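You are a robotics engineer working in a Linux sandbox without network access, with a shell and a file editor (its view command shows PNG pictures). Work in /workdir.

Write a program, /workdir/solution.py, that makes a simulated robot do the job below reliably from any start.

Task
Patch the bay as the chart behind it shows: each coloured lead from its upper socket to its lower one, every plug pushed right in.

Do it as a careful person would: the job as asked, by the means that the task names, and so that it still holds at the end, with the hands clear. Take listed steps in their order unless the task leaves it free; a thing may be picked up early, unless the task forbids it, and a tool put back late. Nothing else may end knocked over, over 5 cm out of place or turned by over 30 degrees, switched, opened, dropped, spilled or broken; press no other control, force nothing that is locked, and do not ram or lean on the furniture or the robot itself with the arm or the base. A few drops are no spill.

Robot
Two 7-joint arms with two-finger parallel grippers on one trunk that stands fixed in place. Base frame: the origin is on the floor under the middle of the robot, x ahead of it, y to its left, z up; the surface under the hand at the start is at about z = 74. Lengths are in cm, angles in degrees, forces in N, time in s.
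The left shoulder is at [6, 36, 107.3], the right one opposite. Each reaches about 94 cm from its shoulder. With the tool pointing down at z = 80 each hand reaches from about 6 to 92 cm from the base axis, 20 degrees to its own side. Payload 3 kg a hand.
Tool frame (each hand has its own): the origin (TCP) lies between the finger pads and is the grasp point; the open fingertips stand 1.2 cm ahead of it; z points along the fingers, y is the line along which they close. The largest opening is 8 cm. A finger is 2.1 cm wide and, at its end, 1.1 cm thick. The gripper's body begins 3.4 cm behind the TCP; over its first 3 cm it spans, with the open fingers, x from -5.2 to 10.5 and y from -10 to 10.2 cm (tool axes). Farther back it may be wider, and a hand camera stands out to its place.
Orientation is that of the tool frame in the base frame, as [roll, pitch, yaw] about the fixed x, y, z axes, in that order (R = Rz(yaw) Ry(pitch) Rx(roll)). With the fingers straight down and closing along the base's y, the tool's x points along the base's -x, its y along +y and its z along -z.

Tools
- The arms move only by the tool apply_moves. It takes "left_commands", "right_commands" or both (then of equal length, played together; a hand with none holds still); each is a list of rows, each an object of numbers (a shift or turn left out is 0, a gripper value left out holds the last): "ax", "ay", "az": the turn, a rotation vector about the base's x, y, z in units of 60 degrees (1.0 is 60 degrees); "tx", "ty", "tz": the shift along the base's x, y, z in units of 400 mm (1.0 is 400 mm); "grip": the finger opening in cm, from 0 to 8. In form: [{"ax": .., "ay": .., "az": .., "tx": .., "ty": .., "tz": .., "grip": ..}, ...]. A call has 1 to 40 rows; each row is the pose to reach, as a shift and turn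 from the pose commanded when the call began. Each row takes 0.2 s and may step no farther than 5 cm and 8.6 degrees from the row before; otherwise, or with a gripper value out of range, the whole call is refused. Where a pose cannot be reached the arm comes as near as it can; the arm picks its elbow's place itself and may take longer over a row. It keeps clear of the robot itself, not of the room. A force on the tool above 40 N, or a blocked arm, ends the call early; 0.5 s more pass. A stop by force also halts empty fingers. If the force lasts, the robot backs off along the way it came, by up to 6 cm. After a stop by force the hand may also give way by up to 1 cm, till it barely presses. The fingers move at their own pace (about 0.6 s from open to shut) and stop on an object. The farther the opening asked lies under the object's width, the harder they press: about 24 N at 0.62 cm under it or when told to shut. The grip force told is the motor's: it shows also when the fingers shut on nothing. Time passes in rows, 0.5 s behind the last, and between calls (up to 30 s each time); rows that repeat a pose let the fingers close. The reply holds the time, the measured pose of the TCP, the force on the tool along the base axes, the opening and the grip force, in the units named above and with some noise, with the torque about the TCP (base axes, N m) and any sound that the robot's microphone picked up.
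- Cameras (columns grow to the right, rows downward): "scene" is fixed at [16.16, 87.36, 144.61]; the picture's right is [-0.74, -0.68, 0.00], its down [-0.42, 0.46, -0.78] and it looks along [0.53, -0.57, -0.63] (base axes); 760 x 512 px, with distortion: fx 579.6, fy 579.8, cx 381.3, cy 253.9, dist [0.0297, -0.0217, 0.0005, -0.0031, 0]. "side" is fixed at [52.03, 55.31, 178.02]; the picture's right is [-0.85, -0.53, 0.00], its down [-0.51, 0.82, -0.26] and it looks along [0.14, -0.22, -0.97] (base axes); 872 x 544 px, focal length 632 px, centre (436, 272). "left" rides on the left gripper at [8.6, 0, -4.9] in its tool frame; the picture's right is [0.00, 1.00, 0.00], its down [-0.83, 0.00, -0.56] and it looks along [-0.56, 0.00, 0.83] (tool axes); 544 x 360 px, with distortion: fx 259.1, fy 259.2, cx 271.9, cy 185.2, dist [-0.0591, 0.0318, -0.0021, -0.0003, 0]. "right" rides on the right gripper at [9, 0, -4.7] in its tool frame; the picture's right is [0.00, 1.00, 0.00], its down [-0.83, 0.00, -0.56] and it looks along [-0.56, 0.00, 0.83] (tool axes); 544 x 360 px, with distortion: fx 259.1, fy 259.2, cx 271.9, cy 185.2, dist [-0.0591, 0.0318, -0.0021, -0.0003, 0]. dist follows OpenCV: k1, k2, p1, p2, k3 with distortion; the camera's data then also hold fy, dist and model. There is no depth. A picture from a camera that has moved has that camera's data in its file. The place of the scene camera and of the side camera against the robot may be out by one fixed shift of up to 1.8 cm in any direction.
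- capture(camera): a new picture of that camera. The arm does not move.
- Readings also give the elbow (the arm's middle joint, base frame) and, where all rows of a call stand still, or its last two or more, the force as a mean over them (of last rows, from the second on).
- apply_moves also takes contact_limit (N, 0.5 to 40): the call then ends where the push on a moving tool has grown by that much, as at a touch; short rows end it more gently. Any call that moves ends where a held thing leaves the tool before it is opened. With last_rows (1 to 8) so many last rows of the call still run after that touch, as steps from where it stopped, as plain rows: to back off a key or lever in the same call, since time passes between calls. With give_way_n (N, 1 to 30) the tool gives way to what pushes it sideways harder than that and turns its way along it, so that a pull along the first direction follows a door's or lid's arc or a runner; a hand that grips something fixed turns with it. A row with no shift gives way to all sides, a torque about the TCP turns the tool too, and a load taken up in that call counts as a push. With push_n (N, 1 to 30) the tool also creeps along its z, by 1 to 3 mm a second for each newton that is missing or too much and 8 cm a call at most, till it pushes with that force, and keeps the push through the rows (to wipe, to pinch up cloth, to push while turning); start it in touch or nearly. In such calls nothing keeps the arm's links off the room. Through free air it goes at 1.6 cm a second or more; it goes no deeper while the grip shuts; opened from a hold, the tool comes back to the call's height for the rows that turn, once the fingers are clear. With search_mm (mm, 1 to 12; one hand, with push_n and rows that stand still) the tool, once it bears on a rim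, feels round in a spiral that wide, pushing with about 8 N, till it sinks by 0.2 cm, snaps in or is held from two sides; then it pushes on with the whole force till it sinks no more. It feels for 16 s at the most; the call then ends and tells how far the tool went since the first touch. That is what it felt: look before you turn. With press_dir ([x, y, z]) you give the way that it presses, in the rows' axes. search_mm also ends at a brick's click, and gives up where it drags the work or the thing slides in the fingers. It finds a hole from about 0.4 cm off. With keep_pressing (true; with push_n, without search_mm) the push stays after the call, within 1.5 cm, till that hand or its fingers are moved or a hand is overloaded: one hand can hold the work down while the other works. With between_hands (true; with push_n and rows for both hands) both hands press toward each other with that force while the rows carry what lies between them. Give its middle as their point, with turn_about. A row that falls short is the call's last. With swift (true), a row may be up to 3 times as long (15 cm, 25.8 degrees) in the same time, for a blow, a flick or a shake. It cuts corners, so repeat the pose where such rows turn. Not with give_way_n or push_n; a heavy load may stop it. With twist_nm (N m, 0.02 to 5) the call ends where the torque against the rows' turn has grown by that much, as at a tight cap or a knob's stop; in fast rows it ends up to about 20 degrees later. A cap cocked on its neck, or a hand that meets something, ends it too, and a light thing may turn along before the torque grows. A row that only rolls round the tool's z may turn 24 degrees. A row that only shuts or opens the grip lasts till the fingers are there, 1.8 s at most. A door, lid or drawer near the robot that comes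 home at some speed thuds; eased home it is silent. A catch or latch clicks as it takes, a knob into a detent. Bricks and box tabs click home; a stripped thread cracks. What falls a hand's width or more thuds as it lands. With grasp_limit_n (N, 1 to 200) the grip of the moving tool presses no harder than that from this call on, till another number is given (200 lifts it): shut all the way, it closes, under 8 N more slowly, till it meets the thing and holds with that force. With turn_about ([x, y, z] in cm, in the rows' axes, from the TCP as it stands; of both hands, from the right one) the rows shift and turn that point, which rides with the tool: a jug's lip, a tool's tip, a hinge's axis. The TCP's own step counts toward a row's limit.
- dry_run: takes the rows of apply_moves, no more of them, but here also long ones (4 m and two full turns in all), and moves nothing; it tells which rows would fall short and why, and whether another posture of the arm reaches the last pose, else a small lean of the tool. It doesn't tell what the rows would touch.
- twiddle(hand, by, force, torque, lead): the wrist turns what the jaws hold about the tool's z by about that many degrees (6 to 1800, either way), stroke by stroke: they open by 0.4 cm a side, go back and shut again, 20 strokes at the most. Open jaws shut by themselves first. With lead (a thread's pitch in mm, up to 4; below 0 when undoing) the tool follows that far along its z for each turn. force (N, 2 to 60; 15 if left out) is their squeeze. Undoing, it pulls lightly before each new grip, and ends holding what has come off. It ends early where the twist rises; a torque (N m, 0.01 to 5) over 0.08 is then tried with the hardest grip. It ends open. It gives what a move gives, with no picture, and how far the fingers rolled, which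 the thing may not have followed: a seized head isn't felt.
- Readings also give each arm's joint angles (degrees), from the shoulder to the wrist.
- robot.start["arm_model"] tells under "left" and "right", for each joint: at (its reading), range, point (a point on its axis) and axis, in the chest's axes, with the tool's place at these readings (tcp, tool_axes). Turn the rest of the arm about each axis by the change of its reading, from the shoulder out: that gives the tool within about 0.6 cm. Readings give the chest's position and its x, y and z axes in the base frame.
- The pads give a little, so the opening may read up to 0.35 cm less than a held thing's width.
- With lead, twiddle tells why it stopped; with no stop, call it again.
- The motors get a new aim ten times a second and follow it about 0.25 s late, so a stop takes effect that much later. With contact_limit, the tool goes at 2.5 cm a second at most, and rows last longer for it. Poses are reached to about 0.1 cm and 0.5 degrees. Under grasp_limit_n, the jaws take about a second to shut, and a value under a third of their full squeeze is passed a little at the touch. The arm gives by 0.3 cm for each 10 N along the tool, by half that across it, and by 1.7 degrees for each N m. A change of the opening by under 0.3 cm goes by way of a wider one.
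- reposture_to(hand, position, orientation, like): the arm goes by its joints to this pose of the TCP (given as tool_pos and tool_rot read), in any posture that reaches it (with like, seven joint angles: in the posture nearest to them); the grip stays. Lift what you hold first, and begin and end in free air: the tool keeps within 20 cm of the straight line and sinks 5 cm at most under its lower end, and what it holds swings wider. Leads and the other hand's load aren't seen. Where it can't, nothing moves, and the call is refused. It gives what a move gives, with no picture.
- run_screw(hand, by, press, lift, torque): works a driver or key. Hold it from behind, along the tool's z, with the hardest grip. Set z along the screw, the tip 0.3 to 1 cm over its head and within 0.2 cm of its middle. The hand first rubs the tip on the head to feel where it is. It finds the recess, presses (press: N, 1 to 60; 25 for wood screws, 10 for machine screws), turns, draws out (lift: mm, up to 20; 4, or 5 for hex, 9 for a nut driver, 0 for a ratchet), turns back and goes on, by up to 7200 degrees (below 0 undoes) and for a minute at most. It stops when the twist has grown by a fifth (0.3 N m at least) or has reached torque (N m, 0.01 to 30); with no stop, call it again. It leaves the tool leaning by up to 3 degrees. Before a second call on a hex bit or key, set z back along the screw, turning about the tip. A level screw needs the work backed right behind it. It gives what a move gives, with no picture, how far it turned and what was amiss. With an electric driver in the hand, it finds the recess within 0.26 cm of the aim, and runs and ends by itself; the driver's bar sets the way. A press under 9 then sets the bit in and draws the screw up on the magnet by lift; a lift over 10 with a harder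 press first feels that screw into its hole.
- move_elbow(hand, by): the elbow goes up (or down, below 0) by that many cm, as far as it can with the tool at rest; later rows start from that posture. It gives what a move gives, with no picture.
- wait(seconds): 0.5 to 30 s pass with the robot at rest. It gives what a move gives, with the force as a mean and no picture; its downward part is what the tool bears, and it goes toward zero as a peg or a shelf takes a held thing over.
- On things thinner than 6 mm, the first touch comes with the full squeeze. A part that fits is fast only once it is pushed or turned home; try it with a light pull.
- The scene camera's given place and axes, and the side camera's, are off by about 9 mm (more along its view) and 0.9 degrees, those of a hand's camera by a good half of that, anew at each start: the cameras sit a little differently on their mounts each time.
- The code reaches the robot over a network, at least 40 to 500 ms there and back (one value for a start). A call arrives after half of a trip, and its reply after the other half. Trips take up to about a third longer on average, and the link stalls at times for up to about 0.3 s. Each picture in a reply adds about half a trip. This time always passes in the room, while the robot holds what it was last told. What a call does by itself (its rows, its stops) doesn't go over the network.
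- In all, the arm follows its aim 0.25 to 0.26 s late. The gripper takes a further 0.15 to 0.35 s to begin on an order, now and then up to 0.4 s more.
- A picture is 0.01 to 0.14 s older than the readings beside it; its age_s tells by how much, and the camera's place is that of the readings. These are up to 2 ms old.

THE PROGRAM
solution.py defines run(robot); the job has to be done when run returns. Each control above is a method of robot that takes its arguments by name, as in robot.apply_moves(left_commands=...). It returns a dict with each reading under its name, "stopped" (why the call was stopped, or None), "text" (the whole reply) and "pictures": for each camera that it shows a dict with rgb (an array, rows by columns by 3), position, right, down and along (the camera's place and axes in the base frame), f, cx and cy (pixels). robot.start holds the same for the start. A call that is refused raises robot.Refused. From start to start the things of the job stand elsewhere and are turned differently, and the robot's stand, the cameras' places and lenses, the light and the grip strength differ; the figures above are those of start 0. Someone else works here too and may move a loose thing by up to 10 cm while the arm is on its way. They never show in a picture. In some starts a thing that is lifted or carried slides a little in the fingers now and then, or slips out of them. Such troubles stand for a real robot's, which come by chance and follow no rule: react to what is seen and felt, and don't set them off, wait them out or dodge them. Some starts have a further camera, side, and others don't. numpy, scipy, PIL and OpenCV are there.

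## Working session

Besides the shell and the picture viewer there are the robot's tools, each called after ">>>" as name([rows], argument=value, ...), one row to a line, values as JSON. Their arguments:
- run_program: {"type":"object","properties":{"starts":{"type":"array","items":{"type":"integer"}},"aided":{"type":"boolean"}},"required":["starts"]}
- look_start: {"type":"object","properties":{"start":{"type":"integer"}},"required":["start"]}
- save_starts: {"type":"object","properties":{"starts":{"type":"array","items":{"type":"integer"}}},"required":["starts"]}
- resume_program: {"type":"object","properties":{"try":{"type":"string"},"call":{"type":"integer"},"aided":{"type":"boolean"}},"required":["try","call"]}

Start 0 reads:
clock: 0.0
left_tool_pos: [44.62, 45.6, 109.66]
left_tool_rot: [-180.0, 0.0, 180.0]
left_wrist_force: [-0.5, -0.6, -0.3]
left_moment: [0.01, 0.01, 0.02]
left_opening: 7.98
left_grip_force: 0.0
left_joint angles: [-10.1, -27.6, -3.5, 142.6, -1.8, 65.0, -12.4]
left_elbow: [-0.98, 34.94, 138.98]
right_tool_pos: [63.67, 1.83, 102.81]
right_tool_rot: [-180.0, 0.0, -180.0]
right_wrist_force: [0.0, -0.6, -0.5]
right_moment: [0.0, 0.03, 0.03]
right_opening: 8.0
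right_grip_force: 0.0
right_joint angles: [29.8, 27.1, 4.2, 87.0, -2.1, 65.9, 34.5]
right_elbow: [24.75, -24.71, 131.77]
chest position: [-0.01, 0.0, 107.3]
chest axes: [[1.0, 0.0, 0.0], [0.0, 1.0, 0.0], [0.0, 0.0, 1.0]]
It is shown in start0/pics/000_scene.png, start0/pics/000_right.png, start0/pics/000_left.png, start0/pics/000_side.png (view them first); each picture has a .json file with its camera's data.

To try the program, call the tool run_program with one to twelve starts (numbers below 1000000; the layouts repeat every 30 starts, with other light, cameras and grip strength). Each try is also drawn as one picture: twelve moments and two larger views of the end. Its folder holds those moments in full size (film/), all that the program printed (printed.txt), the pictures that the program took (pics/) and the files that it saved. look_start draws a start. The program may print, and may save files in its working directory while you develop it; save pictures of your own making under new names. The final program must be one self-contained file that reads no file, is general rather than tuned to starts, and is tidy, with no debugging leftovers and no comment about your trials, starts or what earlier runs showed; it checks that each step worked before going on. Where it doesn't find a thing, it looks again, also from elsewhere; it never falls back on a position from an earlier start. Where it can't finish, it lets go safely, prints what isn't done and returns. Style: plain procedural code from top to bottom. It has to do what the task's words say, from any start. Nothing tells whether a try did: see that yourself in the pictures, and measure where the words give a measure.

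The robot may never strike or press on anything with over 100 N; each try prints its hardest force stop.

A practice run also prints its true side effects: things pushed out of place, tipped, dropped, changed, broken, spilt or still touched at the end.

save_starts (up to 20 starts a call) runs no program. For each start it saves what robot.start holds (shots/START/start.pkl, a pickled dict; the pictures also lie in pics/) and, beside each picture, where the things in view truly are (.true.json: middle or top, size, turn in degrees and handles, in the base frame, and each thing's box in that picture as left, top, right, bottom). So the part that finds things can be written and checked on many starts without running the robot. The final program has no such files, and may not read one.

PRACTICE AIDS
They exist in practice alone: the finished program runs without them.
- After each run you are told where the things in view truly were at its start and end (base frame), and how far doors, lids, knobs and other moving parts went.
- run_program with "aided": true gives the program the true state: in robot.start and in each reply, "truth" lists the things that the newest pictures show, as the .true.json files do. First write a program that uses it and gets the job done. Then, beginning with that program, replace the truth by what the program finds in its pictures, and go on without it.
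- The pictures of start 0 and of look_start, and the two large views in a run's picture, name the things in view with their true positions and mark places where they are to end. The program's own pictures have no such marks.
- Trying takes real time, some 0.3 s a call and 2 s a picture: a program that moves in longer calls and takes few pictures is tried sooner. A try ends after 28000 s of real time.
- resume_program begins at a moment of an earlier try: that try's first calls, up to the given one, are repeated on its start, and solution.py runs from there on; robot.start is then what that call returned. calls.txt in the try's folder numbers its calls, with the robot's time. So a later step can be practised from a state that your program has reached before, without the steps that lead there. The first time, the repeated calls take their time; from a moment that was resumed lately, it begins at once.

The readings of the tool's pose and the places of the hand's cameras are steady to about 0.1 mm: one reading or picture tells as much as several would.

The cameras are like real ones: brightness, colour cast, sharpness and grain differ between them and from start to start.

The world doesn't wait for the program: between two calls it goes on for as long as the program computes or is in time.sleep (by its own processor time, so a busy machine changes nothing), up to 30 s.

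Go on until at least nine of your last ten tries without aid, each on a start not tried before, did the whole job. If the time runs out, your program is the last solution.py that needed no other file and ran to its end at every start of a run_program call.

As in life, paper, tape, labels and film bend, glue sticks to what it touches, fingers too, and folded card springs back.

```bash
cd /workdir; ls -laR . | head -50; cat start0/pics/*.json
```

```text
.:
total 16
drwxr-xr-x  4 agent agent 4096 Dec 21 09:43 .
drwxr-xr-x 22 root  root  4096 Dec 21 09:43 ..
drwxr-xr-x  2 agent agent 4096 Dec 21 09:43 pics
drwxr-xr-x  3 agent agent 4096 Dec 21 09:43 start0

./pics:
total 8
drwxr-xr-x 2 agent agent 4096 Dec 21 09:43 .
drwxr-xr-x 4 agent agent 4096 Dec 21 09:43 ..

./start0:
total 12
drwxr-xr-x 3 agent agent 4096 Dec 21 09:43 .
drwxr-xr-x 4 agent agent 4096 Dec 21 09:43 ..
drwxr-xr-x 2 agent agent 4096 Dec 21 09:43 pics

./start0/pics:
total 1664
drwxr-xr-x 2 agent agent   4096 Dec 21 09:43 .
drwxr-xr-x 3 agent agent   4096 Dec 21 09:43 ..
-rw-r--r-- 1 agent agent    272 Jan  1  1970 000_left.json
-rw-r--r-- 1 agent agent 280732 Jan  1  1970 000_left.png
-rw-r--r-- 1 agent agent    270 Jan  1  1970 000_right.json
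-rw-r--r-- 1 agent agent 243532 Jan  1  1970 000_right.png
-rw-r--r-- 1 agent agent    276 Jan  1  1970 000_scene.json
-rw-r--r-- 1 agent agent 493016 Jan  1  1970 000_scene.png
-rw-r--r-- 1 agent agent    196 Jan  1  1970 000_side.json
-rw-r--r-- 1 agent agent 653104 Jan  1  1970 000_side.png
{"position": [36.03, 45.54, 114.55], "right": [-0.0014, 1.0, 0.0012], "down": [0.8269, 0.0005, 0.5624], "along": [0.5624, 0.0017, -0.8269], "f": 259.1, "cx": 271.9, "cy": 185.2, "fy": 259.2, "dist": [-0.0591, 0.0318, -0.0021, -0.0003, 0], "model": "radial", "age_s": 0.03}{"position": [54.75, 1.87, 107.49], "right": [-0.0013, 1.0, 0.0011], "down": [0.827, 0.0005, 0.5622], "along": [0.5622, 0.0016, -0.827], "f": 259.1, "cx": 271.9, "cy": 185.2, "fy": 259.2, "dist": [-0.0591, 0.0318, -0.0021, -0.0003, 0], "model": "radial", "age_s": 0.028}{"position": [16.16, 87.36, 144.61], "right": [-0.7357, -0.6773, 0.0], "down": [-0.4249, 0.4615, -0.7788], "along": [0.5275, -0.5729, -0.6273], "f": 579.6, "cx": 381.3, "cy": 253.9, "fy": 579.8, "dist": [0.0297, -0.0217, 0.0005, -0.0031, 0], "model": "radial", "age_s": 0.099}{"position": [52.03, 55.31, 178.02], "right": [-0.8482, -0.5297, 0.0], "down": [-0.512, 0.8199, -0.2564], "along": [0.1358, -0.2175, -0.9666], "f": 632.5, "cx": 436.0, "cy": 272.0, "age_s": 0.037}
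```

View /workdir/start0/pics/000_scene.png

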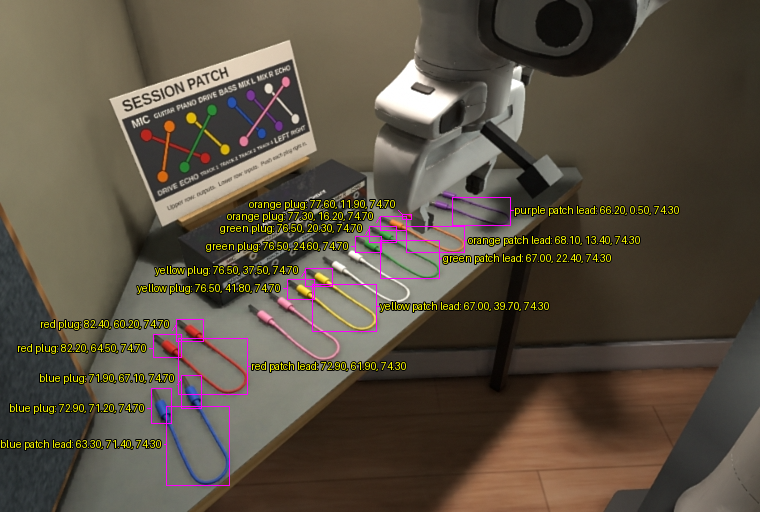

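View /workdir/start0/pics/000_right.png

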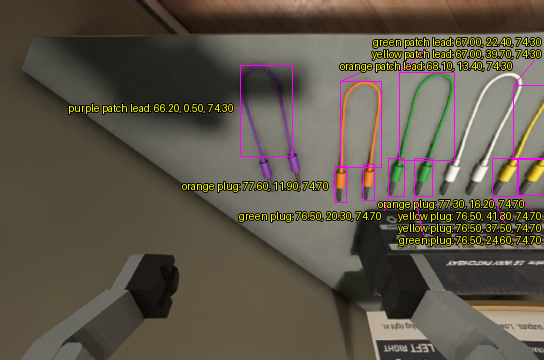

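View /workdir/start0/pics/000_left.png

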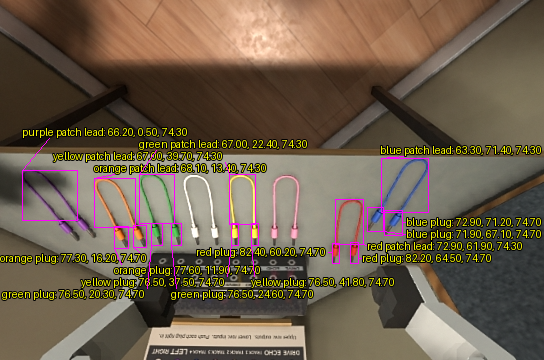

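View /workdir/start0/pics/000_side.png

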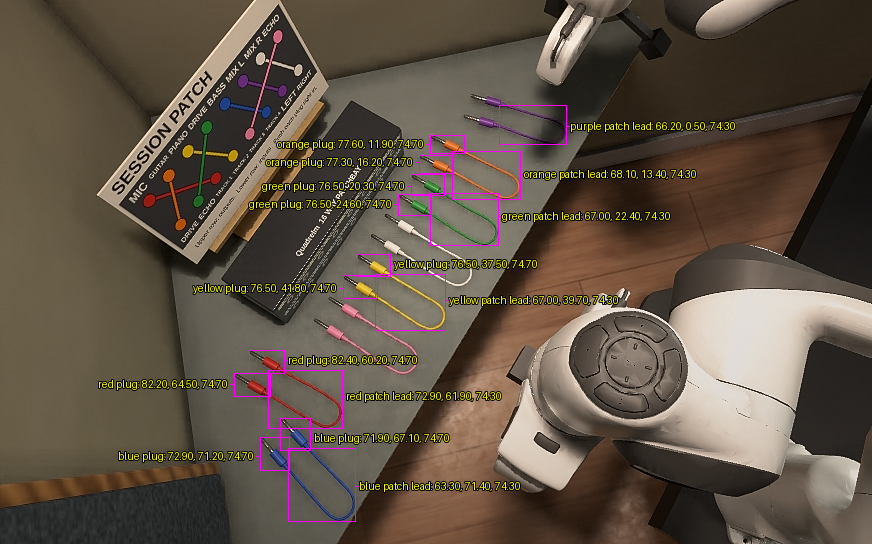

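>>> save_starts(starts=[0,1,2,3,4,5,6,7,8,9,10,11,12,13,14,15,16,17,18,19])

```text
shots/0: start.pkl, pics/000_scene.true.json, pics/000_right.true.json, pics/000_left.true.json, pics/000_side.true.json
shots/1: start.pkl, pics/000_scene.true.json, pics/000_right.true.json, pics/000_left.true.json, pics/000_side.true.json
shots/2: start.pkl, pics/000_scene.true.json, pics/000_right.true.json, pics/000_left.true.json, pics/000_side.true.json
shots/3: start.pkl, pics/000_scene.true.json, pics/000_right.true.json, pics/000_left.true.json, pics/000_side.true.json
shots/4: start.pkl, pics/000_scene.true.json, pics/000_right.true.json, pics/000_left.true.json, pics/000_side.true.json
shots/5: start.pkl, pics/000_scene.true.json, pics/000_right.true.json, pics/000_left.true.json, pics/000_side.true.json
shots/6: start.pkl, pics/000_scene.true.json, pics/000_right.true.json, pics/000_left.true.json, pics/000_side.true.json
shots/7: start.pkl, pics/000_scene.true.json, pics/000_right.true.json, pics/000_left.true.json, pics/000_side.true.json
shots/8: start.pkl, pics/000_scene.true.json, pics/000_right.true.json, pics/000_left.true.json, pics/000_side.true.json
shots/9: start.pkl, pics/000_scene.true.json, pics/000_right.true.json, pics/000_left.true.json, pics/000_side.true.json
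shots/10: start.pkl, pics/000_scene.true.json, pics/000_right.true.json, pics/000_left.true.json, pics/000_side.true.json
shots/11: start.pkl, pics/000_scene.true.json, pics/000_right.true.json, pics/000_left.true.json, pics/000_side.true.json
shots/12: start.pkl, pics/000_scene.true.json, pics/000_right.true.json, pics/000_left.true.json, pics/000_side.true.json
shots/13: start.pkl, pics/000_scene.true.json, pics/000_right.true.json, pics/000_left.true.json, pics/000_side.true.json
shots/14: start.pkl, pics/000_scene.true.json, pics/000_right.true.json, pics/000_left.true.json, pics/000_side.true.json
shots/15: start.pkl, pics/000_scene.true.json, pics/000_right.true.json, pics/000_left.true.json, pics/000_side.true.json
shots/16: start.pkl, pics/000_scene.true.json, pics/000_right.true.json, pics/000_left.true.json, pics/000_side.true.json
shots/17: start.pkl, pics/000_scene.true.json, pics/000_right.true.json, pics/000_left.true.json, pics/000_side.true.json
shots/18: start.pkl, pics/000_scene.true.json, pics/000_right.true.json, pics/000_left.true.json, pics/000_side.true.json
shots/19: start.pkl, pics/000_scene.true.json, pics/000_right.true.json, pics/000_left.true.json, pics/000_side.true.json
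```

```bash
cd /workdir; nproc; free -g; python3 -c "import cv2, scipy, numpy; print(cv2.__version__, scipy.__version__, numpy.__version__)"; python3 --version; pip list 2>/dev/null
```

```text
2
               total        used        free      shared  buff/cache   available
Mem:               3           0           3           0           0           3
Swap:              0           0           0
4.12.0 1.16.1 2.3.5
Python 3.13.15
```

>>> save_starts(starts=[20,21,22,23,24,25,26,27,28,29])

```text
shots/20: start.pkl, pics/000_scene.true.json, pics/000_right.true.json, pics/000_left.true.json, pics/000_side.true.json
shots/21: start.pkl, pics/000_scene.true.json, pics/000_right.true.json, pics/000_left.true.json, pics/000_side.true.json
shots/22: start.pkl, pics/000_scene.true.json, pics/000_right.true.json, pics/000_left.true.json, pics/000_side.true.json
shots/23: start.pkl, pics/000_scene.true.json, pics/000_right.true.json, pics/000_left.true.json, pics/000_side.true.json
shots/24: start.pkl, pics/000_scene.true.json, pics/000_right.true.json, pics/000_left.true.json, pics/000_side.true.json
shots/25: start.pkl, pics/000_scene.true.json, pics/000_right.true.json, pics/000_left.true.json, pics/000_side.true.json
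shots/26: start.pkl, pics/000_scene.true.json, pics/000_right.true.json, pics/000_left.true.json, pics/000_side.true.json
shots/27: start.pkl, pics/000_scene.true.json, pics/000_right.true.json, pics/000_left.true.json, pics/000_side.true.json
shots/28: start.pkl, pics/000_scene.true.json, pics/000_right.true.json, pics/000_left.true.json, pics/000_side.true.json
shots/29: start.pkl, pics/000_scene.true.json, pics/000_right.true.json, pics/000_left.true.json, pics/000_side.true.json
```

```bash
cd /workdir; ls shots/0 shots/0/pics; cat shots/0/pics/000_scene.true.json; echo; python3 -c "
import pickle
d=pickle.load(open('shots/0/start.pkl','rb'))
for k,v in d.items():
    if k=='pictures':
        for c,p in v.items(): print(c,{a:(b.shape if a=='rgb' else b) for a,b in p.items()})
    else: print(k,':',v)
"
```

```text
shots/0:
pics
start.pkl

shots/0/pics:
000_left.json
000_left.png
000_left.true.json
000_right.json
000_right.png
000_right.true.json
000_scene.json
000_scene.png
000_scene.true.json
000_side.json
000_side.png
000_side.true.json
{"time_s": 0.0, "things": [{"name": "red patch lead", "centre": [72.9, 61.9, 74.3], "corners": [[67.9, 63.2, 74.2], [68.1, 60.1, 74.2], [79.3, 60.1, 74.7], [79.1, 64.3, 74.7]], "top_z": 74.7, "box": [178, 338, 247, 394]}, {"name": "red plug", "centre": [82.2, 64.5, 74.7], "size": [1.4, 1.4, 6.6], "yaw": -87.0, "tilt": 90, "foot_top_z": [74.0, 75.4], "box": [153, 334, 181, 357]}, {"name": "red plug", "centre": [82.4, 60.2, 74.7], "size": [1.4, 1.4, 6.6], "yaw": -87.0, "tilt": 90, "foot_top_z": [74.0, 75.4], "box": [176, 319, 203, 341]}, {"name": "orange patch lead", "centre": [68.1, 13.4, 74.3], "corners": [[63.1, 14.5, 74.2], [63.3, 11.5, 74.2], [74.6, 11.7, 74.7], [74.2, 16.0, 74.7]], "top_z": 74.7, "box": [406, 226, 464, 252]},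 {"name": "orange plug", "centre": [77.3, 16.2, 74.7], "size": [1.4, 1.4, 6.6], "yaw": -86.0, "tilt": 90, "foot_top_z": [74.0, 75.4], "box": [380, 216, 406, 230]}, {"name": "orange plug", "centre": [77.6, 11.9, 74.7], "size": [1.4, 1.4, 6.6], "yaw": -86.0, "tilt": 90, "foot_top_z": [74.0, 75.4], "box": [402, 214, 411, 219]}, {"name": "yellow patch lead", "centre": [67.0, 39.7, 74.3], "corners": [[62.2, 41.2, 74.2], [62.2, 38.1, 74.2], [73.4, 37.5, 74.7], [73.4, 41.8, 74.7]], "top_z": 74.7, "box": [312, 284, 376, 331]}, {"name": "yellow plug", "centre": [76.5, 41.8, 74.7], "size": [1.4, 1.4, 6.6], "yaw": -90.0, "tilt": 90, "foot_top_z": [74.0, 75.4], "box": [287, 279, 314, 299]}, {"name": "yellow plug", "centre": [76.5, 37.5, 74.7], "size": [1.4, 1.4, 6.6], "yaw": -90.0, "tilt": 90, "foot_top_z": [74.0, 75.4], "box": [305, 268, 332, 286]}, {"name": "green patch lead", "centre": [67.0, 22.4, 74.3], "corners": [[62.2, 23.9, 74.2], [62.1, 20.9, 74.2], [73.4, 20.3, 74.7], [73.4, 24.6, 74.7]], "top_z": 74.7, "box": [380, 240, 439, 278]}, {"name": "green plug", "centre": [76.5, 24.6, 74.7], "size": [1.4, 1.4, 6.6], "yaw": -90.0, "tilt": 90, "foot_top_z": [74.0, 75.4], "box": [355, 236, 381, 252]}, {"name": "green plug", "centre": [76.5, 20.3, 74.7], "size": [1.4, 1.4, 6.6], "yaw": -90.0, "tilt": 90, "foot_top_z": [74.0, 75.4], "box": [369, 226, 396, 242]}, {"name": "blue patch lead", "centre": [63.3, 71.4, 74.3], "corners": [[58.9, 74.0, 74.2], [58.2, 71.0, 74.2], [68.9, 67.8, 74.7], [69.9, 72.0, 74.7]], "top_z": 74.7, "box": [166, 406, 229, 485]}, {"name": "blue plug", "centre": [72.9, 71.2, 74.7], "size": [1.4, 1.4, 6.6], "yaw": -104.0, "tilt": 90, "foot_top_z": [74.0, 75.4], "box": [151, 388, 171, 423]}, {"name": "blue plug", "centre": [71.9, 67.1, 74.7], "size": [1.4, 1.4,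 6.6], "yaw": -104.0, "tilt": 90, "foot_top_z": [74.0, 75.4], "box": [181, 375, 201, 408]}, {"name": "purple patch lead", "centre": [66.2, 0.5, 74.3], "corners": [[61.1, 0.8, 74.2], [61.8, -2.2, 74.2], [72.8, -0.1, 74.7], [71.8, 4.1, 74.7]], "top_z": 74.7, "box": [452, 197, 510, 225]}]}
stopped : None
text : clock: 0.0
left_tool_pos: [44.62, 45.6, 109.66]
left_tool_rot: [-180.0, 0.0, 180.0]
left_wrist_force: [-0.5, -0.6, -0.3]
left_moment: [0.01, 0.01, 0.02]
left_opening: 7.98
left_grip_force: 0.0
left_joint angles: [-10.1, -27.6, -3.5, 142.6, -1.8, 65.0, -12.4]
left_elbow: [-0.98, 34.94, 138.98]
right_tool_pos: [63.67, 1.83, 102.81]
right_tool_rot: [-180.0, 0.0, -180.0]
right_wrist_force: [0.0, -0.6, -0.5]
right_moment: [0.0, 0.03, 0.03]
right_opening: 8.0
right_grip_force: 0.0
right_joint angles: [29.8, 27.1, 4.2, 87.0, -2.1, 65.9, 34.5]
right_elbow: [24.75, -24.71, 131.77]
chest position: [-0.01, 0.0, 107.3]
chest axes: [[1.0, 0.0, 0.0], [0.0, 1.0, 0.0], [0.0, 0.0, 1.0]]
clock : 0.0
left_tool_pos : [44.62, 45.6, 109.66]
left_tool_rot : [-180.0, 0.0, 180.0]
left_wrist_force : [-0.5, -0.6, -0.3]
left_moment : [0.01, 0.01, 0.02]
left_opening : 7.98
left_grip_force : 0.0
left_joint angles : [-10.1, -27.6, -3.5, 142.6, -1.8, 65.0, -12.4]
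left_elbow : [-0.98, 34.94, 138.98]
right_tool_pos : [63.67, 1.83, 102.81]
right_tool_rot : [-180.0, 0.0, -180.0]
right_wrist_force : [0.0, -0.6, -0.5]
right_moment : [0.0, 0.03, 0.03]
right_opening : 8.0
right_grip_force : 0.0
right_joint angles : [29.8, 27.1, 4.2, 87.0, -2.1, 65.9, 34.5]
right_elbow : [24.75, -24.71, 131.77]
chest position : [-0.01, 0.0, 107.3]
chest axes : [[1.0, 0.0, 0.0], [0.0, 1.0, 0.0], [0.0, 0.0, 1.0]]
scene {'position': array([ 16.16,  87.36, 144.61]), 'right': array([-0.7357, -0.6773,  0.    ]), 'down': array([-0.4249,  0.4615, -0.7788]), 'along': array([ 0.5275, -0.5729, -0.6273]), 'f': 579.6, 'cx': 381.3, 'cy': 253.9, 'fy': 579.8, 'dist': array([ 0.0297, -0.0217,  0.0005, -0.0031,  0.    ]), 'model': 'radial', 'age_s': 0.099, 'rgb': (512, 760, 3)}
right {'position': array([ 54.75,   1.87, 107.49]), 'right': array([-0.0013,  1.    ,  0.0011]), 'down': array([8.270e-01, 5.000e-04, 5.622e-01]), 'along': array([ 0.5622,  0.0016, -0.827 ]), 'f': 259.1, 'cx': 271.9, 'cy': 185.2, 'fy': 259.2, 'dist': array([-0.0591,  0.0318, -0.0021, -0.0003,  0.    ]), 'model': 'radial', 'age_s': 0.028, 'rgb': (360, 544, 3)}
left {'position': array([ 36.03,  45.54, 114.55]), 'right': array([-0.0014,  1.    ,  0.0012]), 'down': array([8.269e-01, 5.000e-04, 5.624e-01]), 'along': array([ 0.5624,  0.0017, -0.8269]), 'f': 259.1, 'cx': 271.9, 'cy': 185.2, 'fy': 259.2, 'dist': array([-0.0591,  0.0318, -0.0021, -0.0003,  0.    ]), 'model': 'radial', 'age_s': 0.03, 'rgb': (360, 544, 3)}
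side {'position': array([ 52.03,  55.31, 178.02]), 'right': array([-0.8482, -0.5297,  0.    ]), 'down': array([-0.512 ,  0.8199, -0.2564]), 'along': array([ 0.1358, -0.2175, -0.9666]), 'f': 632.5, 'cx': 436.0, 'cy': 272.0, 'age_s': 0.037, 'rgb': (544, 872, 3)}
arm_model : {'left': {'at': [-10.11, -27.6, -3.49, 142.57, -1.78, 64.99, -12.44], 'range': [[-164.0, 164.0], [-99.0, 99.0], [-164.0, 164.0], [6.0, 174.0], [-164.0, 164.0], [-33.0, 179.0], [-209.0, 119.0]], 'point': [[6.0, 36.0, 0.0], [6.0, 36.0, 0.0], [-8.41, 33.43, 28.0], [-1.32, 35.21, 31.82], [36.01, 43.71, 23.06], [36.01, 43.71, 23.06], [44.61, 45.6, 12.36]], 'axis': [[0.0, 0.0, -1.0], [-0.1755, 0.9845, 0.0], [0.4561, 0.0813, -0.8862], [-0.2282, 0.9732, -0.0282], [-0.885, -0.1953, 0.4227], [-0.2155, 0.9765, 0.0], [-0.0001, -0.0001, 1.0]], 'slides': [False, False, False, False, False, False, False], 'tcp': [44.61, 45.6, 2.36], 'tool_axes': [[-1.0, 0.0, -0.0001], [0.0, 1.0, 0.0001], [0.0001, 0.0001, -1.0]]}, 'right': {'at': [29.82, 27.14, 4.24, 87.04, -2.12, 65.9, 34.46], 'range': [[-164.0, 164.0], [-99.0, 99.0], [-164.0, 164.0], [6.0, 174.0], [-164.0, 164.0], [-33.0, 179.0], [-209.0, 119.0]], 'point': [[6.0, -36.0, 0.0], [6.0, -36.0, 0.0], [18.51, -28.83, 28.12], [24.55, -24.66, 24.37], [56.41, -3.18, 16.21], [56.41, -3.18, 16.21], [63.66, 1.8, 5.51]], 'axis': [[0.0, 0.0, 1.0], [-0.4972, 0.8676, 0.0], [0.3958, 0.2268, 0.8899], [-0.5529, 0.8325, 0.0337], [0.7527, 0.5165, -0.4083], [-0.5658, 0.8246, 0.0], [0.0, 0.0, -1.0]], 'slides': [False, False, False, False, False, False, False], 'tcp': [63.66, 1.8, -4.49], 'tool_axes': [[-1.0, 0.0001, 0.0], [0.0001, 1.0, 0.0], [0.0, 0.0, -1.0]]}}
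```

```bash
cd /workdir; mkdir -p tmp; cat > tmp/sheet.py <<'E'
import pickle,cv2,numpy as np,sys
def load(s): return pickle.load(open(f'shots/{s}/start.pkl','rb'))
for s in range(30):
    d=load(s)
    print(s,d['left_tool_pos'],d['left_tool_rot'],d['right_tool_pos'],d['right_tool_rot'],d['chest position'],d['arm_model']['left']['point'][0],{c:(p['rgb'].shape[:2],round(p['f'])) for c,p in d['pictures'].items()}, d['pictures']['scene']['position'])
for k in range(5):
    ims=[]
    for s in range(6*k,6*k+6):
        im=load(s)['pictures']['scene']['rgb'][:,:,::-1].copy()
        im=cv2.resize(im,(760,512))
        cv2.putText(im,str(s),(5,25),0,1,(0,255,255),2)
        ims.append(im)
    cv2.imwrite(f'tmp/sheet{k}.png',np.vstack([np.hstack(ims[0:2]),np.hstack(ims[2:4]),np.hstack(ims[4:6])]))
E
python3 tmp/sheet.py
```

```text
0 [44.62, 45.6, 109.66] [-180.0, 0.0, 180.0] [63.67, 1.83, 102.81] [-180.0, 0.0, -180.0] [-0.01, 0.0, 107.3] [6.0, 36.0, 0.0] {'scene': ((512, 760), 580), 'right': ((360, 544), 259), 'left': ((360, 544), 259), 'side': ((544, 872), 632)} [ 16.16  87.36 144.61]
1 [25.68, 73.07, 105.57] [-180.0, 0.0, 180.0] [58.05, -3.93, 102.57] [180.0, 0.0, -180.0] [-0.01, -0.0, 107.31] [6.0, 36.0, 0.0] {'scene': ((512, 760), 683), 'right': ((360, 544), 259), 'left': ((360, 544), 259), 'side': ((544, 872), 606)} [  6.27  -8.82 153.87]
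2 [38.98, 35.57, 111.58] [-180.0, 0.0, -180.0] [52.59, 0.66, 110.39] [-180.0, 0.0, -180.0] [0.02, 0.01, 107.3] [6.0, 36.0, 0.0] {'scene': ((512, 760), 683), 'right': ((360, 544), 259), 'left': ((360, 544), 259), 'side': ((544, 872), 747)} [ 12.64  97.63 126.62]
3 [25.15, 73.37, 104.19] [-180.0, 0.0, -180.0] [61.21, 0.37, 103.65] [180.0, 0.0, 180.0] [-0.02, -0.01, 107.29] [6.0, 36.0, 0.0] {'scene': ((512, 760), 683), 'right': ((360, 544), 259), 'left': ((360, 544), 259), 'side': ((544, 872), 714)} [ 10.7   97.08 152.31]
4 [49.39, 46.74, 109.15] [-180.0, 0.0, -180.0] [60.1, -7.49, 112.4] [180.0, 0.0, 180.0] [-0.01, -0.0, 107.28] [6.0, 36.0, 0.0] {'scene': ((512, 760), 683), 'right': ((360, 544), 259), 'left': ((360, 544), 259), 'side': ((544, 872), 575)} [ 21.73 107.76 108.2 ]
5 [44.92, 50.84, 105.93] [180.0, 0.0, 180.0] [51.64, -5.19, 112.92] [-180.0, 0.0, -180.0] [-0.01, 0.01, 107.29] [6.0, 36.0, 0.0] {'scene': ((512, 760), 656), 'right': ((360, 544), 259), 'left': ((360, 544), 259), 'side': ((544, 872), 719)} [ 14.8  -12.86 148.41]
6 [25.14, 73.36, 104.77] [-180.0, 0.0, 180.0] [40.81, -4.41, 111.02] [180.0, 0.0, -180.0] [0.01, -0.01, 107.29] [6.0, 36.0, 0.0] {'scene': ((512, 760), 683), 'right': ((360, 544), 259), 'left': ((360, 544), 259), 'side': ((544, 872), 592)} [  8.16 102.02 147.56]
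7 [25.81, 73.02, 102.17] [180.0, 0.0, 180.0] [54.48, 1.11, 103.69] [180.0, 0.0, -180.0] [-0.02, -0.01, 107.29] [6.0, 36.0, 0.0] {'scene': ((512, 760), 648), 'right': ((360, 544), 259), 'left': ((360, 544), 259), 'side': ((544, 872), 613)} [  4.86 -12.27 144.48]
8 [53.1, 40.59, 110.29] [180.0, 0.0, 180.0] [56.17, -2.78, 104.18] [-180.0, 0.0, 180.0] [0.02, 0.0, 107.29] [6.0, 36.0, 0.0] {'scene': ((512, 760), 639), 'right': ((360, 544), 259), 'left': ((360, 544), 259), 'side': ((544, 872), 555)} [ 16.32 102.31 120.79]
9 [25.14, 73.38, 103.42] [180.0, 0.0, -180.0] [54.94, -1.81, 110.89] [180.0, 0.0, 180.0] [0.01, 0.0, 107.29] [6.0, 36.0, 0.0] {'scene': ((512, 760), 683), 'right': ((360, 544), 259), 'left': ((360, 544), 259), 'side': ((544, 872), 676)} [ 14.36  93.88 157.1 ]
10 [42.79, 42.91, 106.04] [-180.0, 0.0, 180.0] [40.91, -3.53, 108.94] [180.0, 0.0, 180.0] [0.01, -0.01, 107.31] [6.0, 36.0, 0.0] {'scene': ((512, 760), 654), 'right': ((360, 544), 259), 'left': ((360, 544), 259), 'side': ((544, 872), 562)} [ 17.21  94.12 135.57]
11 [45.12, 34.82, 110.06] [180.0, 0.0, -180.0] [40.74, -5.15, 110.9] [180.0, 0.0, -180.0] [-0.0, -0.01, 107.3] [6.0, 36.0, 0.0] {'scene': ((512, 760), 683), 'right': ((360, 544), 259), 'left': ((360, 544), 259), 'side': ((544, 872), 639)} [ 10.7   88.02 144.24]
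12 [47.23, 48.69, 112.25] [180.0, 0.0, 180.0] [40.71, -5.32, 108.7] [180.0, 0.0, 180.0] [-0.0, 0.01, 107.31] [6.0, 36.0, 0.0] {'scene': ((512, 760), 683), 'right': ((360, 544), 259), 'left': ((360, 544), 259), 'side': ((544, 872), 679)} [ -2.08 108.6  168.54]
13 [47.11, 41.95, 102.51] [-180.0, 0.0, 180.0] [54.85, 0.36, 109.0] [-180.0, 0.0, 180.0] [-0.01, -0.01, 107.31] [6.0, 36.0, 0.0] {'scene': ((512, 760), 602), 'right': ((360, 544), 259), 'left': ((360, 544), 259), 'side': ((544, 872), 578)} [ 20.71 102.02 127.07]
14 [44.21, 48.84, 102.72] [-180.0, 0.0, 180.0] [61.63, 2.21, 106.83] [180.0, 0.0, 180.0] [0.0, 0.01, 107.3] [6.0, 36.0, 0.0] {'scene': ((512, 760), 683), 'right': ((360, 544), 259), 'left': ((360, 544), 259), 'side': ((544, 872), 581)} [-23.29 138.36 180.8 ]
15 [52.6, 41.13, 103.29] [180.0, 0.0, -180.0] [52.48, -2.34, 109.96] [180.0, 0.0, -180.0] [-0.01, 0.02, 107.3] [6.0, 36.0, 0.0] {'scene': ((512, 760), 683), 'right': ((360, 544), 259), 'left': ((360, 544), 259), 'side': ((544, 872), 583)} [ -1.04 114.44 161.52]
16 [35.76, 39.36, 110.47] [180.0, 0.0, 180.0] [58.35, -1.82, 102.61] [-180.0, 0.0, 180.0] [0.0, -0.02, 107.29] [6.0, 36.0, 0.0] {'scene': ((512, 760), 606), 'right': ((360, 544), 259), 'left': ((360, 544), 259), 'side': ((544, 872), 747)} [ 19.32  87.33 146.26]
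17 [44.73, 43.27, 111.17] [180.0, 0.0, -180.0] [40.9, -3.46, 110.15] [180.0, 0.0, 180.0] [0.0, -0.01, 107.31] [6.0, 36.0, 0.0] {'scene': ((512, 760), 683), 'right': ((360, 544), 259), 'left': ((360, 544), 259), 'side': ((544, 872), 609)} [-11.21 121.7  144.29]
18 [45.06, 44.74, 104.15] [180.0, 0.0, 180.0] [55.09, -1.96, 107.29] [-180.0, 0.0, -180.0] [-0.02, -0.0, 107.28] [6.0, 36.0, 0.0] {'scene': ((512, 760), 683), 'right': ((360, 544), 259), 'left': ((360, 544), 259), 'side': ((544, 872), 556)} [ -1.61 126.82 131.16]
19 [41.88, 44.28, 103.61] [180.0, 0.0, 180.0] [56.11, 1.77, 107.65] [-180.0, 0.0, -180.0] [0.0, 0.02, 107.3] [6.0, 36.0, 0.0] {'scene': ((512, 760), 683), 'right': ((360, 544), 259), 'left': ((360, 544), 259), 'side': ((544, 872), 709)} [ -7.98 121.4  135.06]
20 [44.0, 34.7, 108.66] [180.0, 0.0, -180.0] [58.45, -0.84, 110.48] [180.0, 0.0, 180.0] [-0.01, 0.01, 107.3] [6.0, 36.0, 0.0] {'scene': ((512, 760), 649), 'right': ((360, 544), 259), 'left': ((360, 544), 259), 'side': ((544, 872), 649)} [  5.64  94.53 121.24]
21 [42.06, 42.68, 103.0] [180.0, 0.0, -180.0] [56.96, -0.03, 103.51] [180.0, 0.0, -180.0] [-0.0, -0.0, 107.29] [6.0, 36.0, 0.0] {'scene': ((512, 760), 683), 'right': ((360, 544), 259), 'left': ((360, 544), 259), 'side': ((544, 872), 603)} [ 26.75 111.6  109.07]
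22 [49.87, 40.73, 106.84] [-180.0, 0.0, -180.0] [48.52, 0.74, 108.98] [180.0, 0.0, 180.0] [0.0, 0.01, 107.31] [6.0, 36.0, 0.0] {'scene': ((512, 760), 683), 'right': ((360, 544), 259), 'left': ((360, 544), 259), 'side': ((544, 872), 629)} [ -5.54  98.89 171.36]
23 [44.13, 48.33, 105.44] [-180.0, 0.0, 180.0] [40.72, -5.08, 110.79] [180.0, 0.0, 180.0] [-0.01, 0.01, 107.28] [6.0, 36.0, 0.0] {'scene': ((512, 760), 683), 'right': ((360, 544), 259), 'left': ((360, 544), 259), 'side': ((544, 872), 683)} [-30.44 130.91 184.05]
24 [42.9, 44.21, 112.04] [180.0, 0.0, 180.0] [65.22, 0.27, 103.74] [180.0, 0.0, 180.0] [0.01, 0.01, 107.29] [6.0, 36.0, 0.0] {'scene': ((512, 760), 645), 'right': ((360, 544), 259), 'left': ((360, 544), 259), 'side': ((544, 872), 650)} [ 15.8   92.16 137.15]
25 [42.13, 35.61, 109.91] [180.0, 0.0, 180.0] [48.51, 0.23, 108.65] [-180.0, 0.0, 180.0] [-0.02, -0.01, 107.29] [6.0, 36.0, 0.0] {'scene': ((512, 760), 633), 'right': ((360, 544), 259), 'left': ((360, 544), 259), 'side': ((544, 872), 640)} [ 12.66  99.57 121.39]
26 [25.14, 73.37, 105.11] [-180.0, 0.0, 180.0] [68.65, -4.78, 103.46] [180.0, 0.0, -180.0] [-0.01, -0.0, 107.29] [6.0, 36.0, 0.0] {'scene': ((512, 760), 668), 'right': ((360, 544), 259), 'left': ((360, 544), 259), 'side': ((544, 872), 653)} [  1.28 -11.36 146.72]
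27 [42.55, 33.84, 108.12] [180.0, 0.0, -180.0] [61.51, -4.58, 104.45] [-180.0, 0.0, -180.0] [0.0, 0.0, 107.3] [6.0, 36.0, 0.0] {'scene': ((512, 760), 644), 'right': ((360, 544), 259), 'left': ((360, 544), 259), 'side': ((544, 872), 747)} [ 19.55  74.93 153.8 ]
28 [52.16, 43.84, 108.33] [-180.0, 0.0, -180.0] [56.43, -4.15, 105.08] [180.0, 0.0, 180.0] [0.0, 0.01, 107.31] [6.0, 36.0, 0.0] {'scene': ((512, 760), 616), 'right': ((360, 544), 259), 'left': ((360, 544), 259), 'side': ((544, 872), 546)} [ 10.18  88.66 138.18]
29 [46.4, 45.24, 107.39] [-180.0, 0.0, -180.0] [48.13, -6.05, 103.7] [180.0, 0.0, -180.0] [0.0, -0.01, 107.3] [6.0, 36.0, 0.0] {'scene': ((512, 760), 683), 'right': ((360, 544), 259), 'left': ((360, 544), 259), 'side': ((544, 872), 593)} [-15.03 119.78 133.61]
```

View /workdir/tmp/sheet0.png

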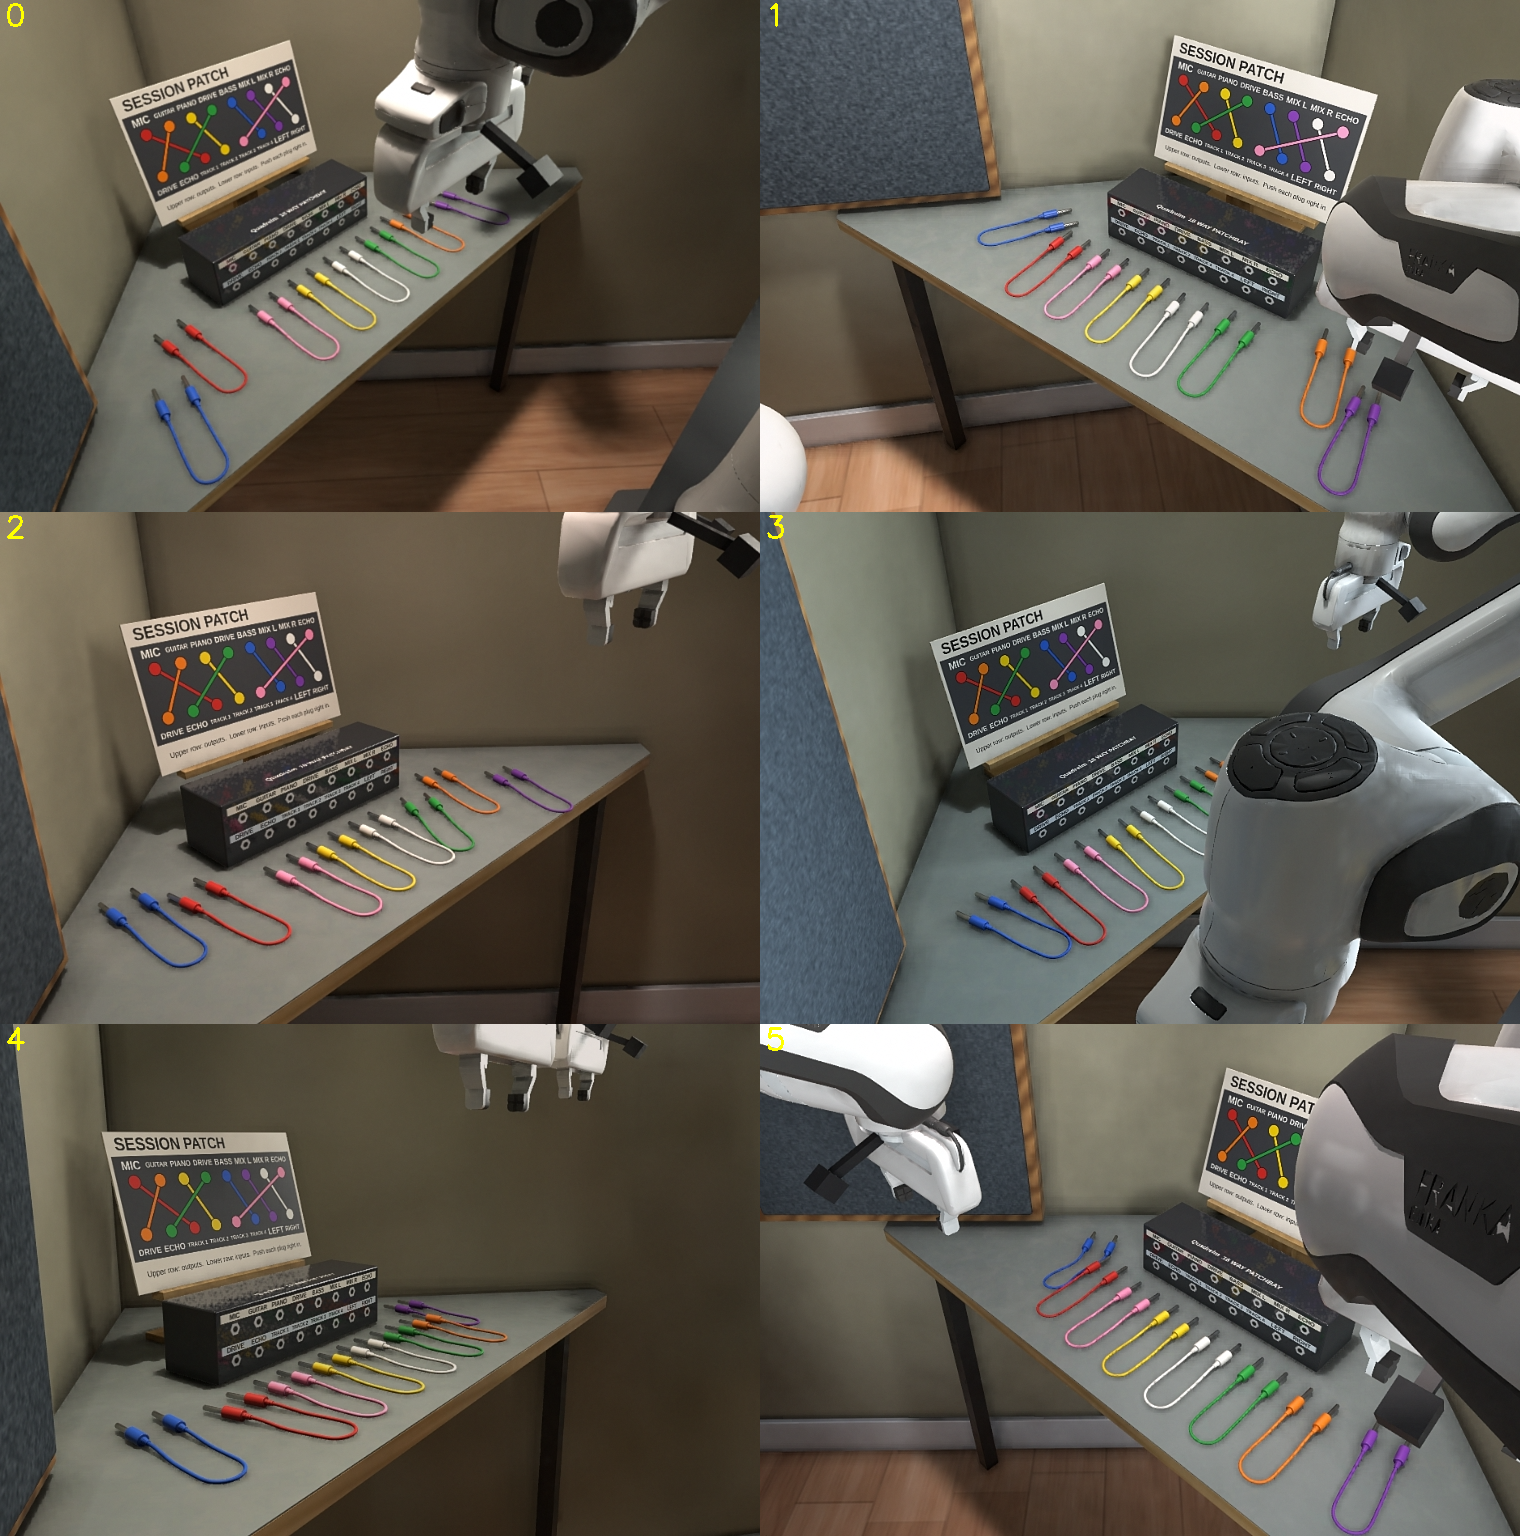

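```bash
cd /workdir; cat > tmp/sheet2.py <<'E'
import pickle,cv2,numpy as np,sys,json,glob
def load(s): return pickle.load(open(f'shots/{s}/start.pkl','rb'))
for k in range(2):
    ims=[]
    for s in range(6+12*k,18+12*k):
        im=load(s)['pictures']['side']['rgb'][:,:,::-1].copy()
        im=cv2.resize(im,(600,374),interpolation=cv2.INTER_AREA)
        cv2.putText(im,str(s),(5,25),0,1,(0,255,255),2)
        ims.append(im)
    cv2.imwrite(f'tmp/side{k}.png',np.vstack([np.hstack(ims[3*i:3*i+3]) for i in range(4)]))
names=set()
for s in range(30):
    T={}
    for f in glob.glob(f'shots/{s}/pics/*.true.json'):
        for t in json.load(open(f))['things']:
            T[(t['name'],tuple(t.get('centre',[])))]=t
            names.add(t['name'])
    print(s,' '.join(f"{n[0].split()[0][:3]}({n[1][0]:.0f},{n[1][1]:.0f},{n[1][2]},{t.get('yaw'):.0f})" for n,t in sorted(T.items(),key=lambda a:-a[0][1][1]) if 'plug' in n[0]))
print(names)
E
python3 tmp/sheet2.py
```

```text
0 blu(73,71,74.7,-104) blu(72,67,74.7,-104) red(82,64,74.7,-87) red(82,60,74.7,-87) yel(76,42,74.7,-90) yel(76,38,74.7,-90) gre(76,25,74.7,-90) gre(76,20,74.7,-90) ora(77,16,74.7,-86) ora(78,12,74.7,-86)
1 blu(82,65,74.7,-122) blu(80,62,74.7,-122) red(76,59,74.7,-90) red(76,55,74.7,-90) yel(76,42,74.7,-90) yel(76,38,74.7,-90) gre(76,25,74.7,-90) gre(76,20,74.7,-90) ora(82,10,74.7,-78) ora(82,6,74.7,-78)
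2 blu(85,69,74.7,-90) blu(85,65,74.7,-90) red(80,62,74.7,-82) red(81,58,74.7,-82) yel(76,42,74.7,-90) yel(76,38,74.7,-90) gre(76,23,74.7,-115) gre(74,19,74.7,-115) ora(81,13,74.7,-102) ora(80,9,74.7,-102)
3 blu(77,68,74.7,-73) blu(78,64,74.7,-73) red(76,59,74.7,-90) red(76,55,74.7,-90) yel(76,42,74.7,-96) yel(76,37,74.7,-96) gre(76,25,74.7,-90) gre(76,20,74.7,-90) ora(76,16,74.7,-90) ora(76,12,74.7,-90)
4 blu(80,68,74.7,-98) blu(79,64,74.7,-98) red(76,59,74.7,-81) red(76,55,74.7,-81) yel(76,42,74.7,-90) yel(76,38,74.7,-90) gre(76,25,74.7,-90) gre(76,20,74.7,-90) ora(76,16,74.7,-90) ora(76,12,74.7,-90)
5 blu(82,66,74.7,-61) blu(84,62,74.7,-62) red(78,60,74.7,-88) red(78,55,74.7,-88) yel(76,42,74.7,-90) yel(76,38,74.7,-90) gre(76,25,74.7,-90) gre(76,20,74.7,-90) ora(76,16,74.7,-90) ora(76,12,74.7,-90)
6 blu(85,70,74.7,-93) blu(85,65,74.7,-93) red(76,59,74.7,-90) red(76,55,74.7,-90) yel(76,42,74.7,-90) yel(76,38,74.7,-90) gre(76,25,74.7,-90) gre(76,20,74.7,-90) ora(76,16,74.7,-90) ora(76,12,74.7,-90)
7 blu(78,71,74.7,-83) blu(78,66,74.7,-83) red(76,59,74.7,-90) red(76,55,74.7,-90) yel(76,42,74.7,-90) yel(76,38,74.7,-90) gre(76,24,74.7,-84) gre(77,19,74.7,-84) ora(84,9,74.7,-118) ora(82,5,74.7,-118)
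8 blu(74,71,74.7,-89) blu(74,66,74.7,-89) red(76,59,74.7,-96) red(76,55,74.7,-96) yel(76,42,74.7,-90) yel(76,38,74.7,-90) gre(77,22,74.7,-96) gre(76,17,74.7,-96) ora(83,10,74.7,-73) ora(84,6,74.7,-73)
9 blu(80,72,74.7,-113) blu(78,68,74.7,-113) red(80,61,74.7,-87) red(80,57,74.7,-87) yel(76,42,74.7,-90) yel(76,38,74.7,-90) gre(76,25,74.7,-90) gre(76,20,74.7,-90) ora(76,16,74.7,-90) ora(76,12,74.7,-90)
10 blu(82,65,74.7,-121) blu(79,61,74.7,-121) red(76,59,74.7,-90) red(76,55,74.7,-90) yel(76,42,74.7,-90) yel(76,38,74.7,-90) gre(76,25,74.7,-90) gre(76,20,74.7,-90) ora(79,14,74.7,-114) ora(77,10,74.7,-114)
11 blu(82,71,74.7,-72) blu(84,67,74.7,-72) red(78,59,74.7,-86) red(78,55,74.7,-86) yel(76,42,74.7,-90) yel(76,38,74.7,-90) gre(76,25,74.7,-93) gre(76,21,74.7,-93) ora(79,15,74.7,-98) ora(78,11,74.7,-98)
12 blu(74,70,74.7,-51) blu(76,67,74.7,-53) red(76,59,74.7,-90) red(76,55,74.7,-90) yel(76,42,74.7,-90) yel(76,38,74.7,-90) gre(75,25,74.7,-87) gre(75,21,74.7,-87) ora(79,14,74.7,-84) ora(79,10,74.7,-89)
13 blu(76,69,74.7,-108) blu(74,65,74.7,-108) red(76,59,74.7,-90) red(76,55,74.7,-90) yel(76,42,74.7,-90) yel(76,38,74.7,-90) gre(76,25,74.7,-90) gre(76,20,74.7,-90) ora(76,16,74.7,-92) ora(75,12,74.7,-92)
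14 blu(75,71,74.7,-95) blu(75,67,74.7,-95) red(85,66,74.7,-91) red(85,61,74.7,-91) yel(76,42,74.7,-90) yel(76,38,74.7,-90) gre(76,25,74.7,-90) gre(76,20,74.7,-90) ora(76,16,74.7,-79) ora(77,12,74.7,-84)
15 blu(82,71,74.7,-116) blu(80,68,74.7,-116) red(76,59,74.7,-90) red(76,55,74.7,-90) yel(76,42,74.7,-90) yel(76,38,74.7,-90) gre(76,25,74.7,-90) gre(76,20,74.7,-90) ora(77,16,74.7,-78) ora(78,12,74.7,-78)
16 blu(77,70,74.7,-120) blu(75,67,74.7,-120) red(76,59,74.7,-90) red(76,55,74.7,-90) yel(76,42,74.7,-90) yel(76,38,74.7,-90) gre(76,25,74.7,-90) gre(76,20,74.7,-90) ora(76,16,74.7,-90) ora(76,12,74.7,-90)
17 blu(77,72,74.7,-83) blu(78,68,74.7,-83) red(78,60,74.7,-76) red(79,56,74.7,-76) yel(75,40,74.7,-72) yel(76,36,74.7,-72) gre(76,25,74.7,-90) gre(76,20,74.7,-90) ora(76,16,74.7,-90) ora(76,12,74.7,-90)
18 blu(72,69,74.7,-124) blu(69,65,74.7,-124) red(81,63,74.7,-63) red(83,59,74.7,-63) yel(76,42,74.7,-90) yel(76,38,74.7,-90) gre(74,25,74.7,-86) gre(75,21,74.7,-86) ora(85,8,74.7,-110) ora(84,4,74.7,-110)
19 blu(74,68,74.7,-79) red(83,64,74.7,-112) blu(74,64,74.7,-79) red(82,60,74.7,-112) yel(76,42,74.7,-90) yel(76,38,74.7,-90) gre(76,26,74.7,-97) gre(75,21,74.7,-97) ora(79,14,74.7,-105) ora(78,10,74.7,-105)
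20 blu(79,74,74.7,-86) blu(79,69,74.7,-86) red(76,59,74.7,-90) red(76,55,74.7,-90) yel(76,42,74.7,-90) yel(76,38,74.7,-90) gre(76,25,74.7,-90) gre(76,20,74.7,-90) ora(78,16,74.7,-92) ora(78,11,74.7,-92)
21 blu(78,69,74.7,-66) blu(80,65,74.7,-66) red(76,59,74.7,-90) red(76,55,74.7,-90) yel(76,42,74.7,-90) yel(76,38,74.7,-90) gre(76,24,74.7,-83) gre(76,21,74.7,-78) ora(80,15,74.8,65) ora(79,12,74.7,29)
22 blu(72,70,74.7,-91) blu(72,65,74.7,-91) red(76,59,74.7,-90) red(76,55,74.7,-90) yel(76,42,74.7,-90) yel(76,38,74.7,-90) gre(76,25,74.7,-90) gre(76,20,74.7,-90) ora(76,16,74.7,-90) ora(76,12,74.7,-90)
23 blu(79,66,74.7,-127) blu(76,62,74.7,-127) red(76,59,74.7,-90) red(76,55,74.7,-90) yel(76,42,74.7,-90) yel(76,38,74.7,-90) gre(76,25,74.7,-90) gre(76,20,74.7,-90) ora(76,16,74.7,-90) ora(76,12,74.7,-90)
24 blu(75,70,74.7,-69) blu(77,66,74.7,-69) red(76,59,74.7,-90) red(76,55,74.7,-90) yel(76,42,74.7,-90) yel(76,38,74.7,-90) gre(76,25,74.7,-90) gre(76,20,74.7,-90) ora(76,16,74.7,-90) ora(76,12,74.7,-90)
25 blu(78,70,74.7,-124) blu(75,67,74.7,-124) red(76,59,74.7,-90) red(76,55,74.7,-90) yel(76,42,74.7,-90) yel(76,38,74.7,-90) gre(76,25,74.7,-90) gre(76,20,74.7,-90) ora(76,16,74.7,-90) ora(76,12,74.7,-90)
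26 blu(70,69,74.7,-119) blu(68,65,74.7,-119) red(76,59,74.7,-90) red(76,55,74.7,-90) yel(76,42,74.7,-90) yel(76,38,74.7,-90) gre(76,25,74.7,-90) gre(76,20,74.7,-90) ora(76,16,74.7,-90) ora(76,12,74.7,-90)
27 blu(78,66,74.7,-116) blu(76,62,74.7,-116) red(76,59,74.7,-90) red(76,55,74.7,-90) yel(76,42,74.7,-90) yel(76,38,74.7,-90) gre(76,25,74.7,-90) gre(76,20,74.7,-90) ora(76,16,74.7,-90) ora(76,12,74.7,-90)
28 blu(76,72,74.7,-111) blu(74,68,74.7,-111) red(76,59,74.7,-90) red(76,55,74.7,-90) yel(76,42,74.7,-90) yel(76,38,74.7,-90) gre(76,25,74.7,-90) gre(76,20,74.7,-90) ora(76,16,74.7,-90) ora(76,12,74.7,-90)
29 blu(78,70,74.7,-76) blu(80,66,74.7,-76) red(76,59,74.7,-90) red(76,55,74.7,-90) yel(76,42,74.7,-90) yel(76,38,74.7,-90) gre(76,25,74.7,-90) gre(76,20,74.7,-90) ora(76,16,74.7,-90) ora(76,12,74.7,-90)
{'blue patch lead', 'green plug', 'purple patch lead', 'blue plug', 'red plug', 'yellow plug', 'red patch lead', 'orange plug', 'green patch lead', 'orange patch lead', 'yellow patch lead'}
```

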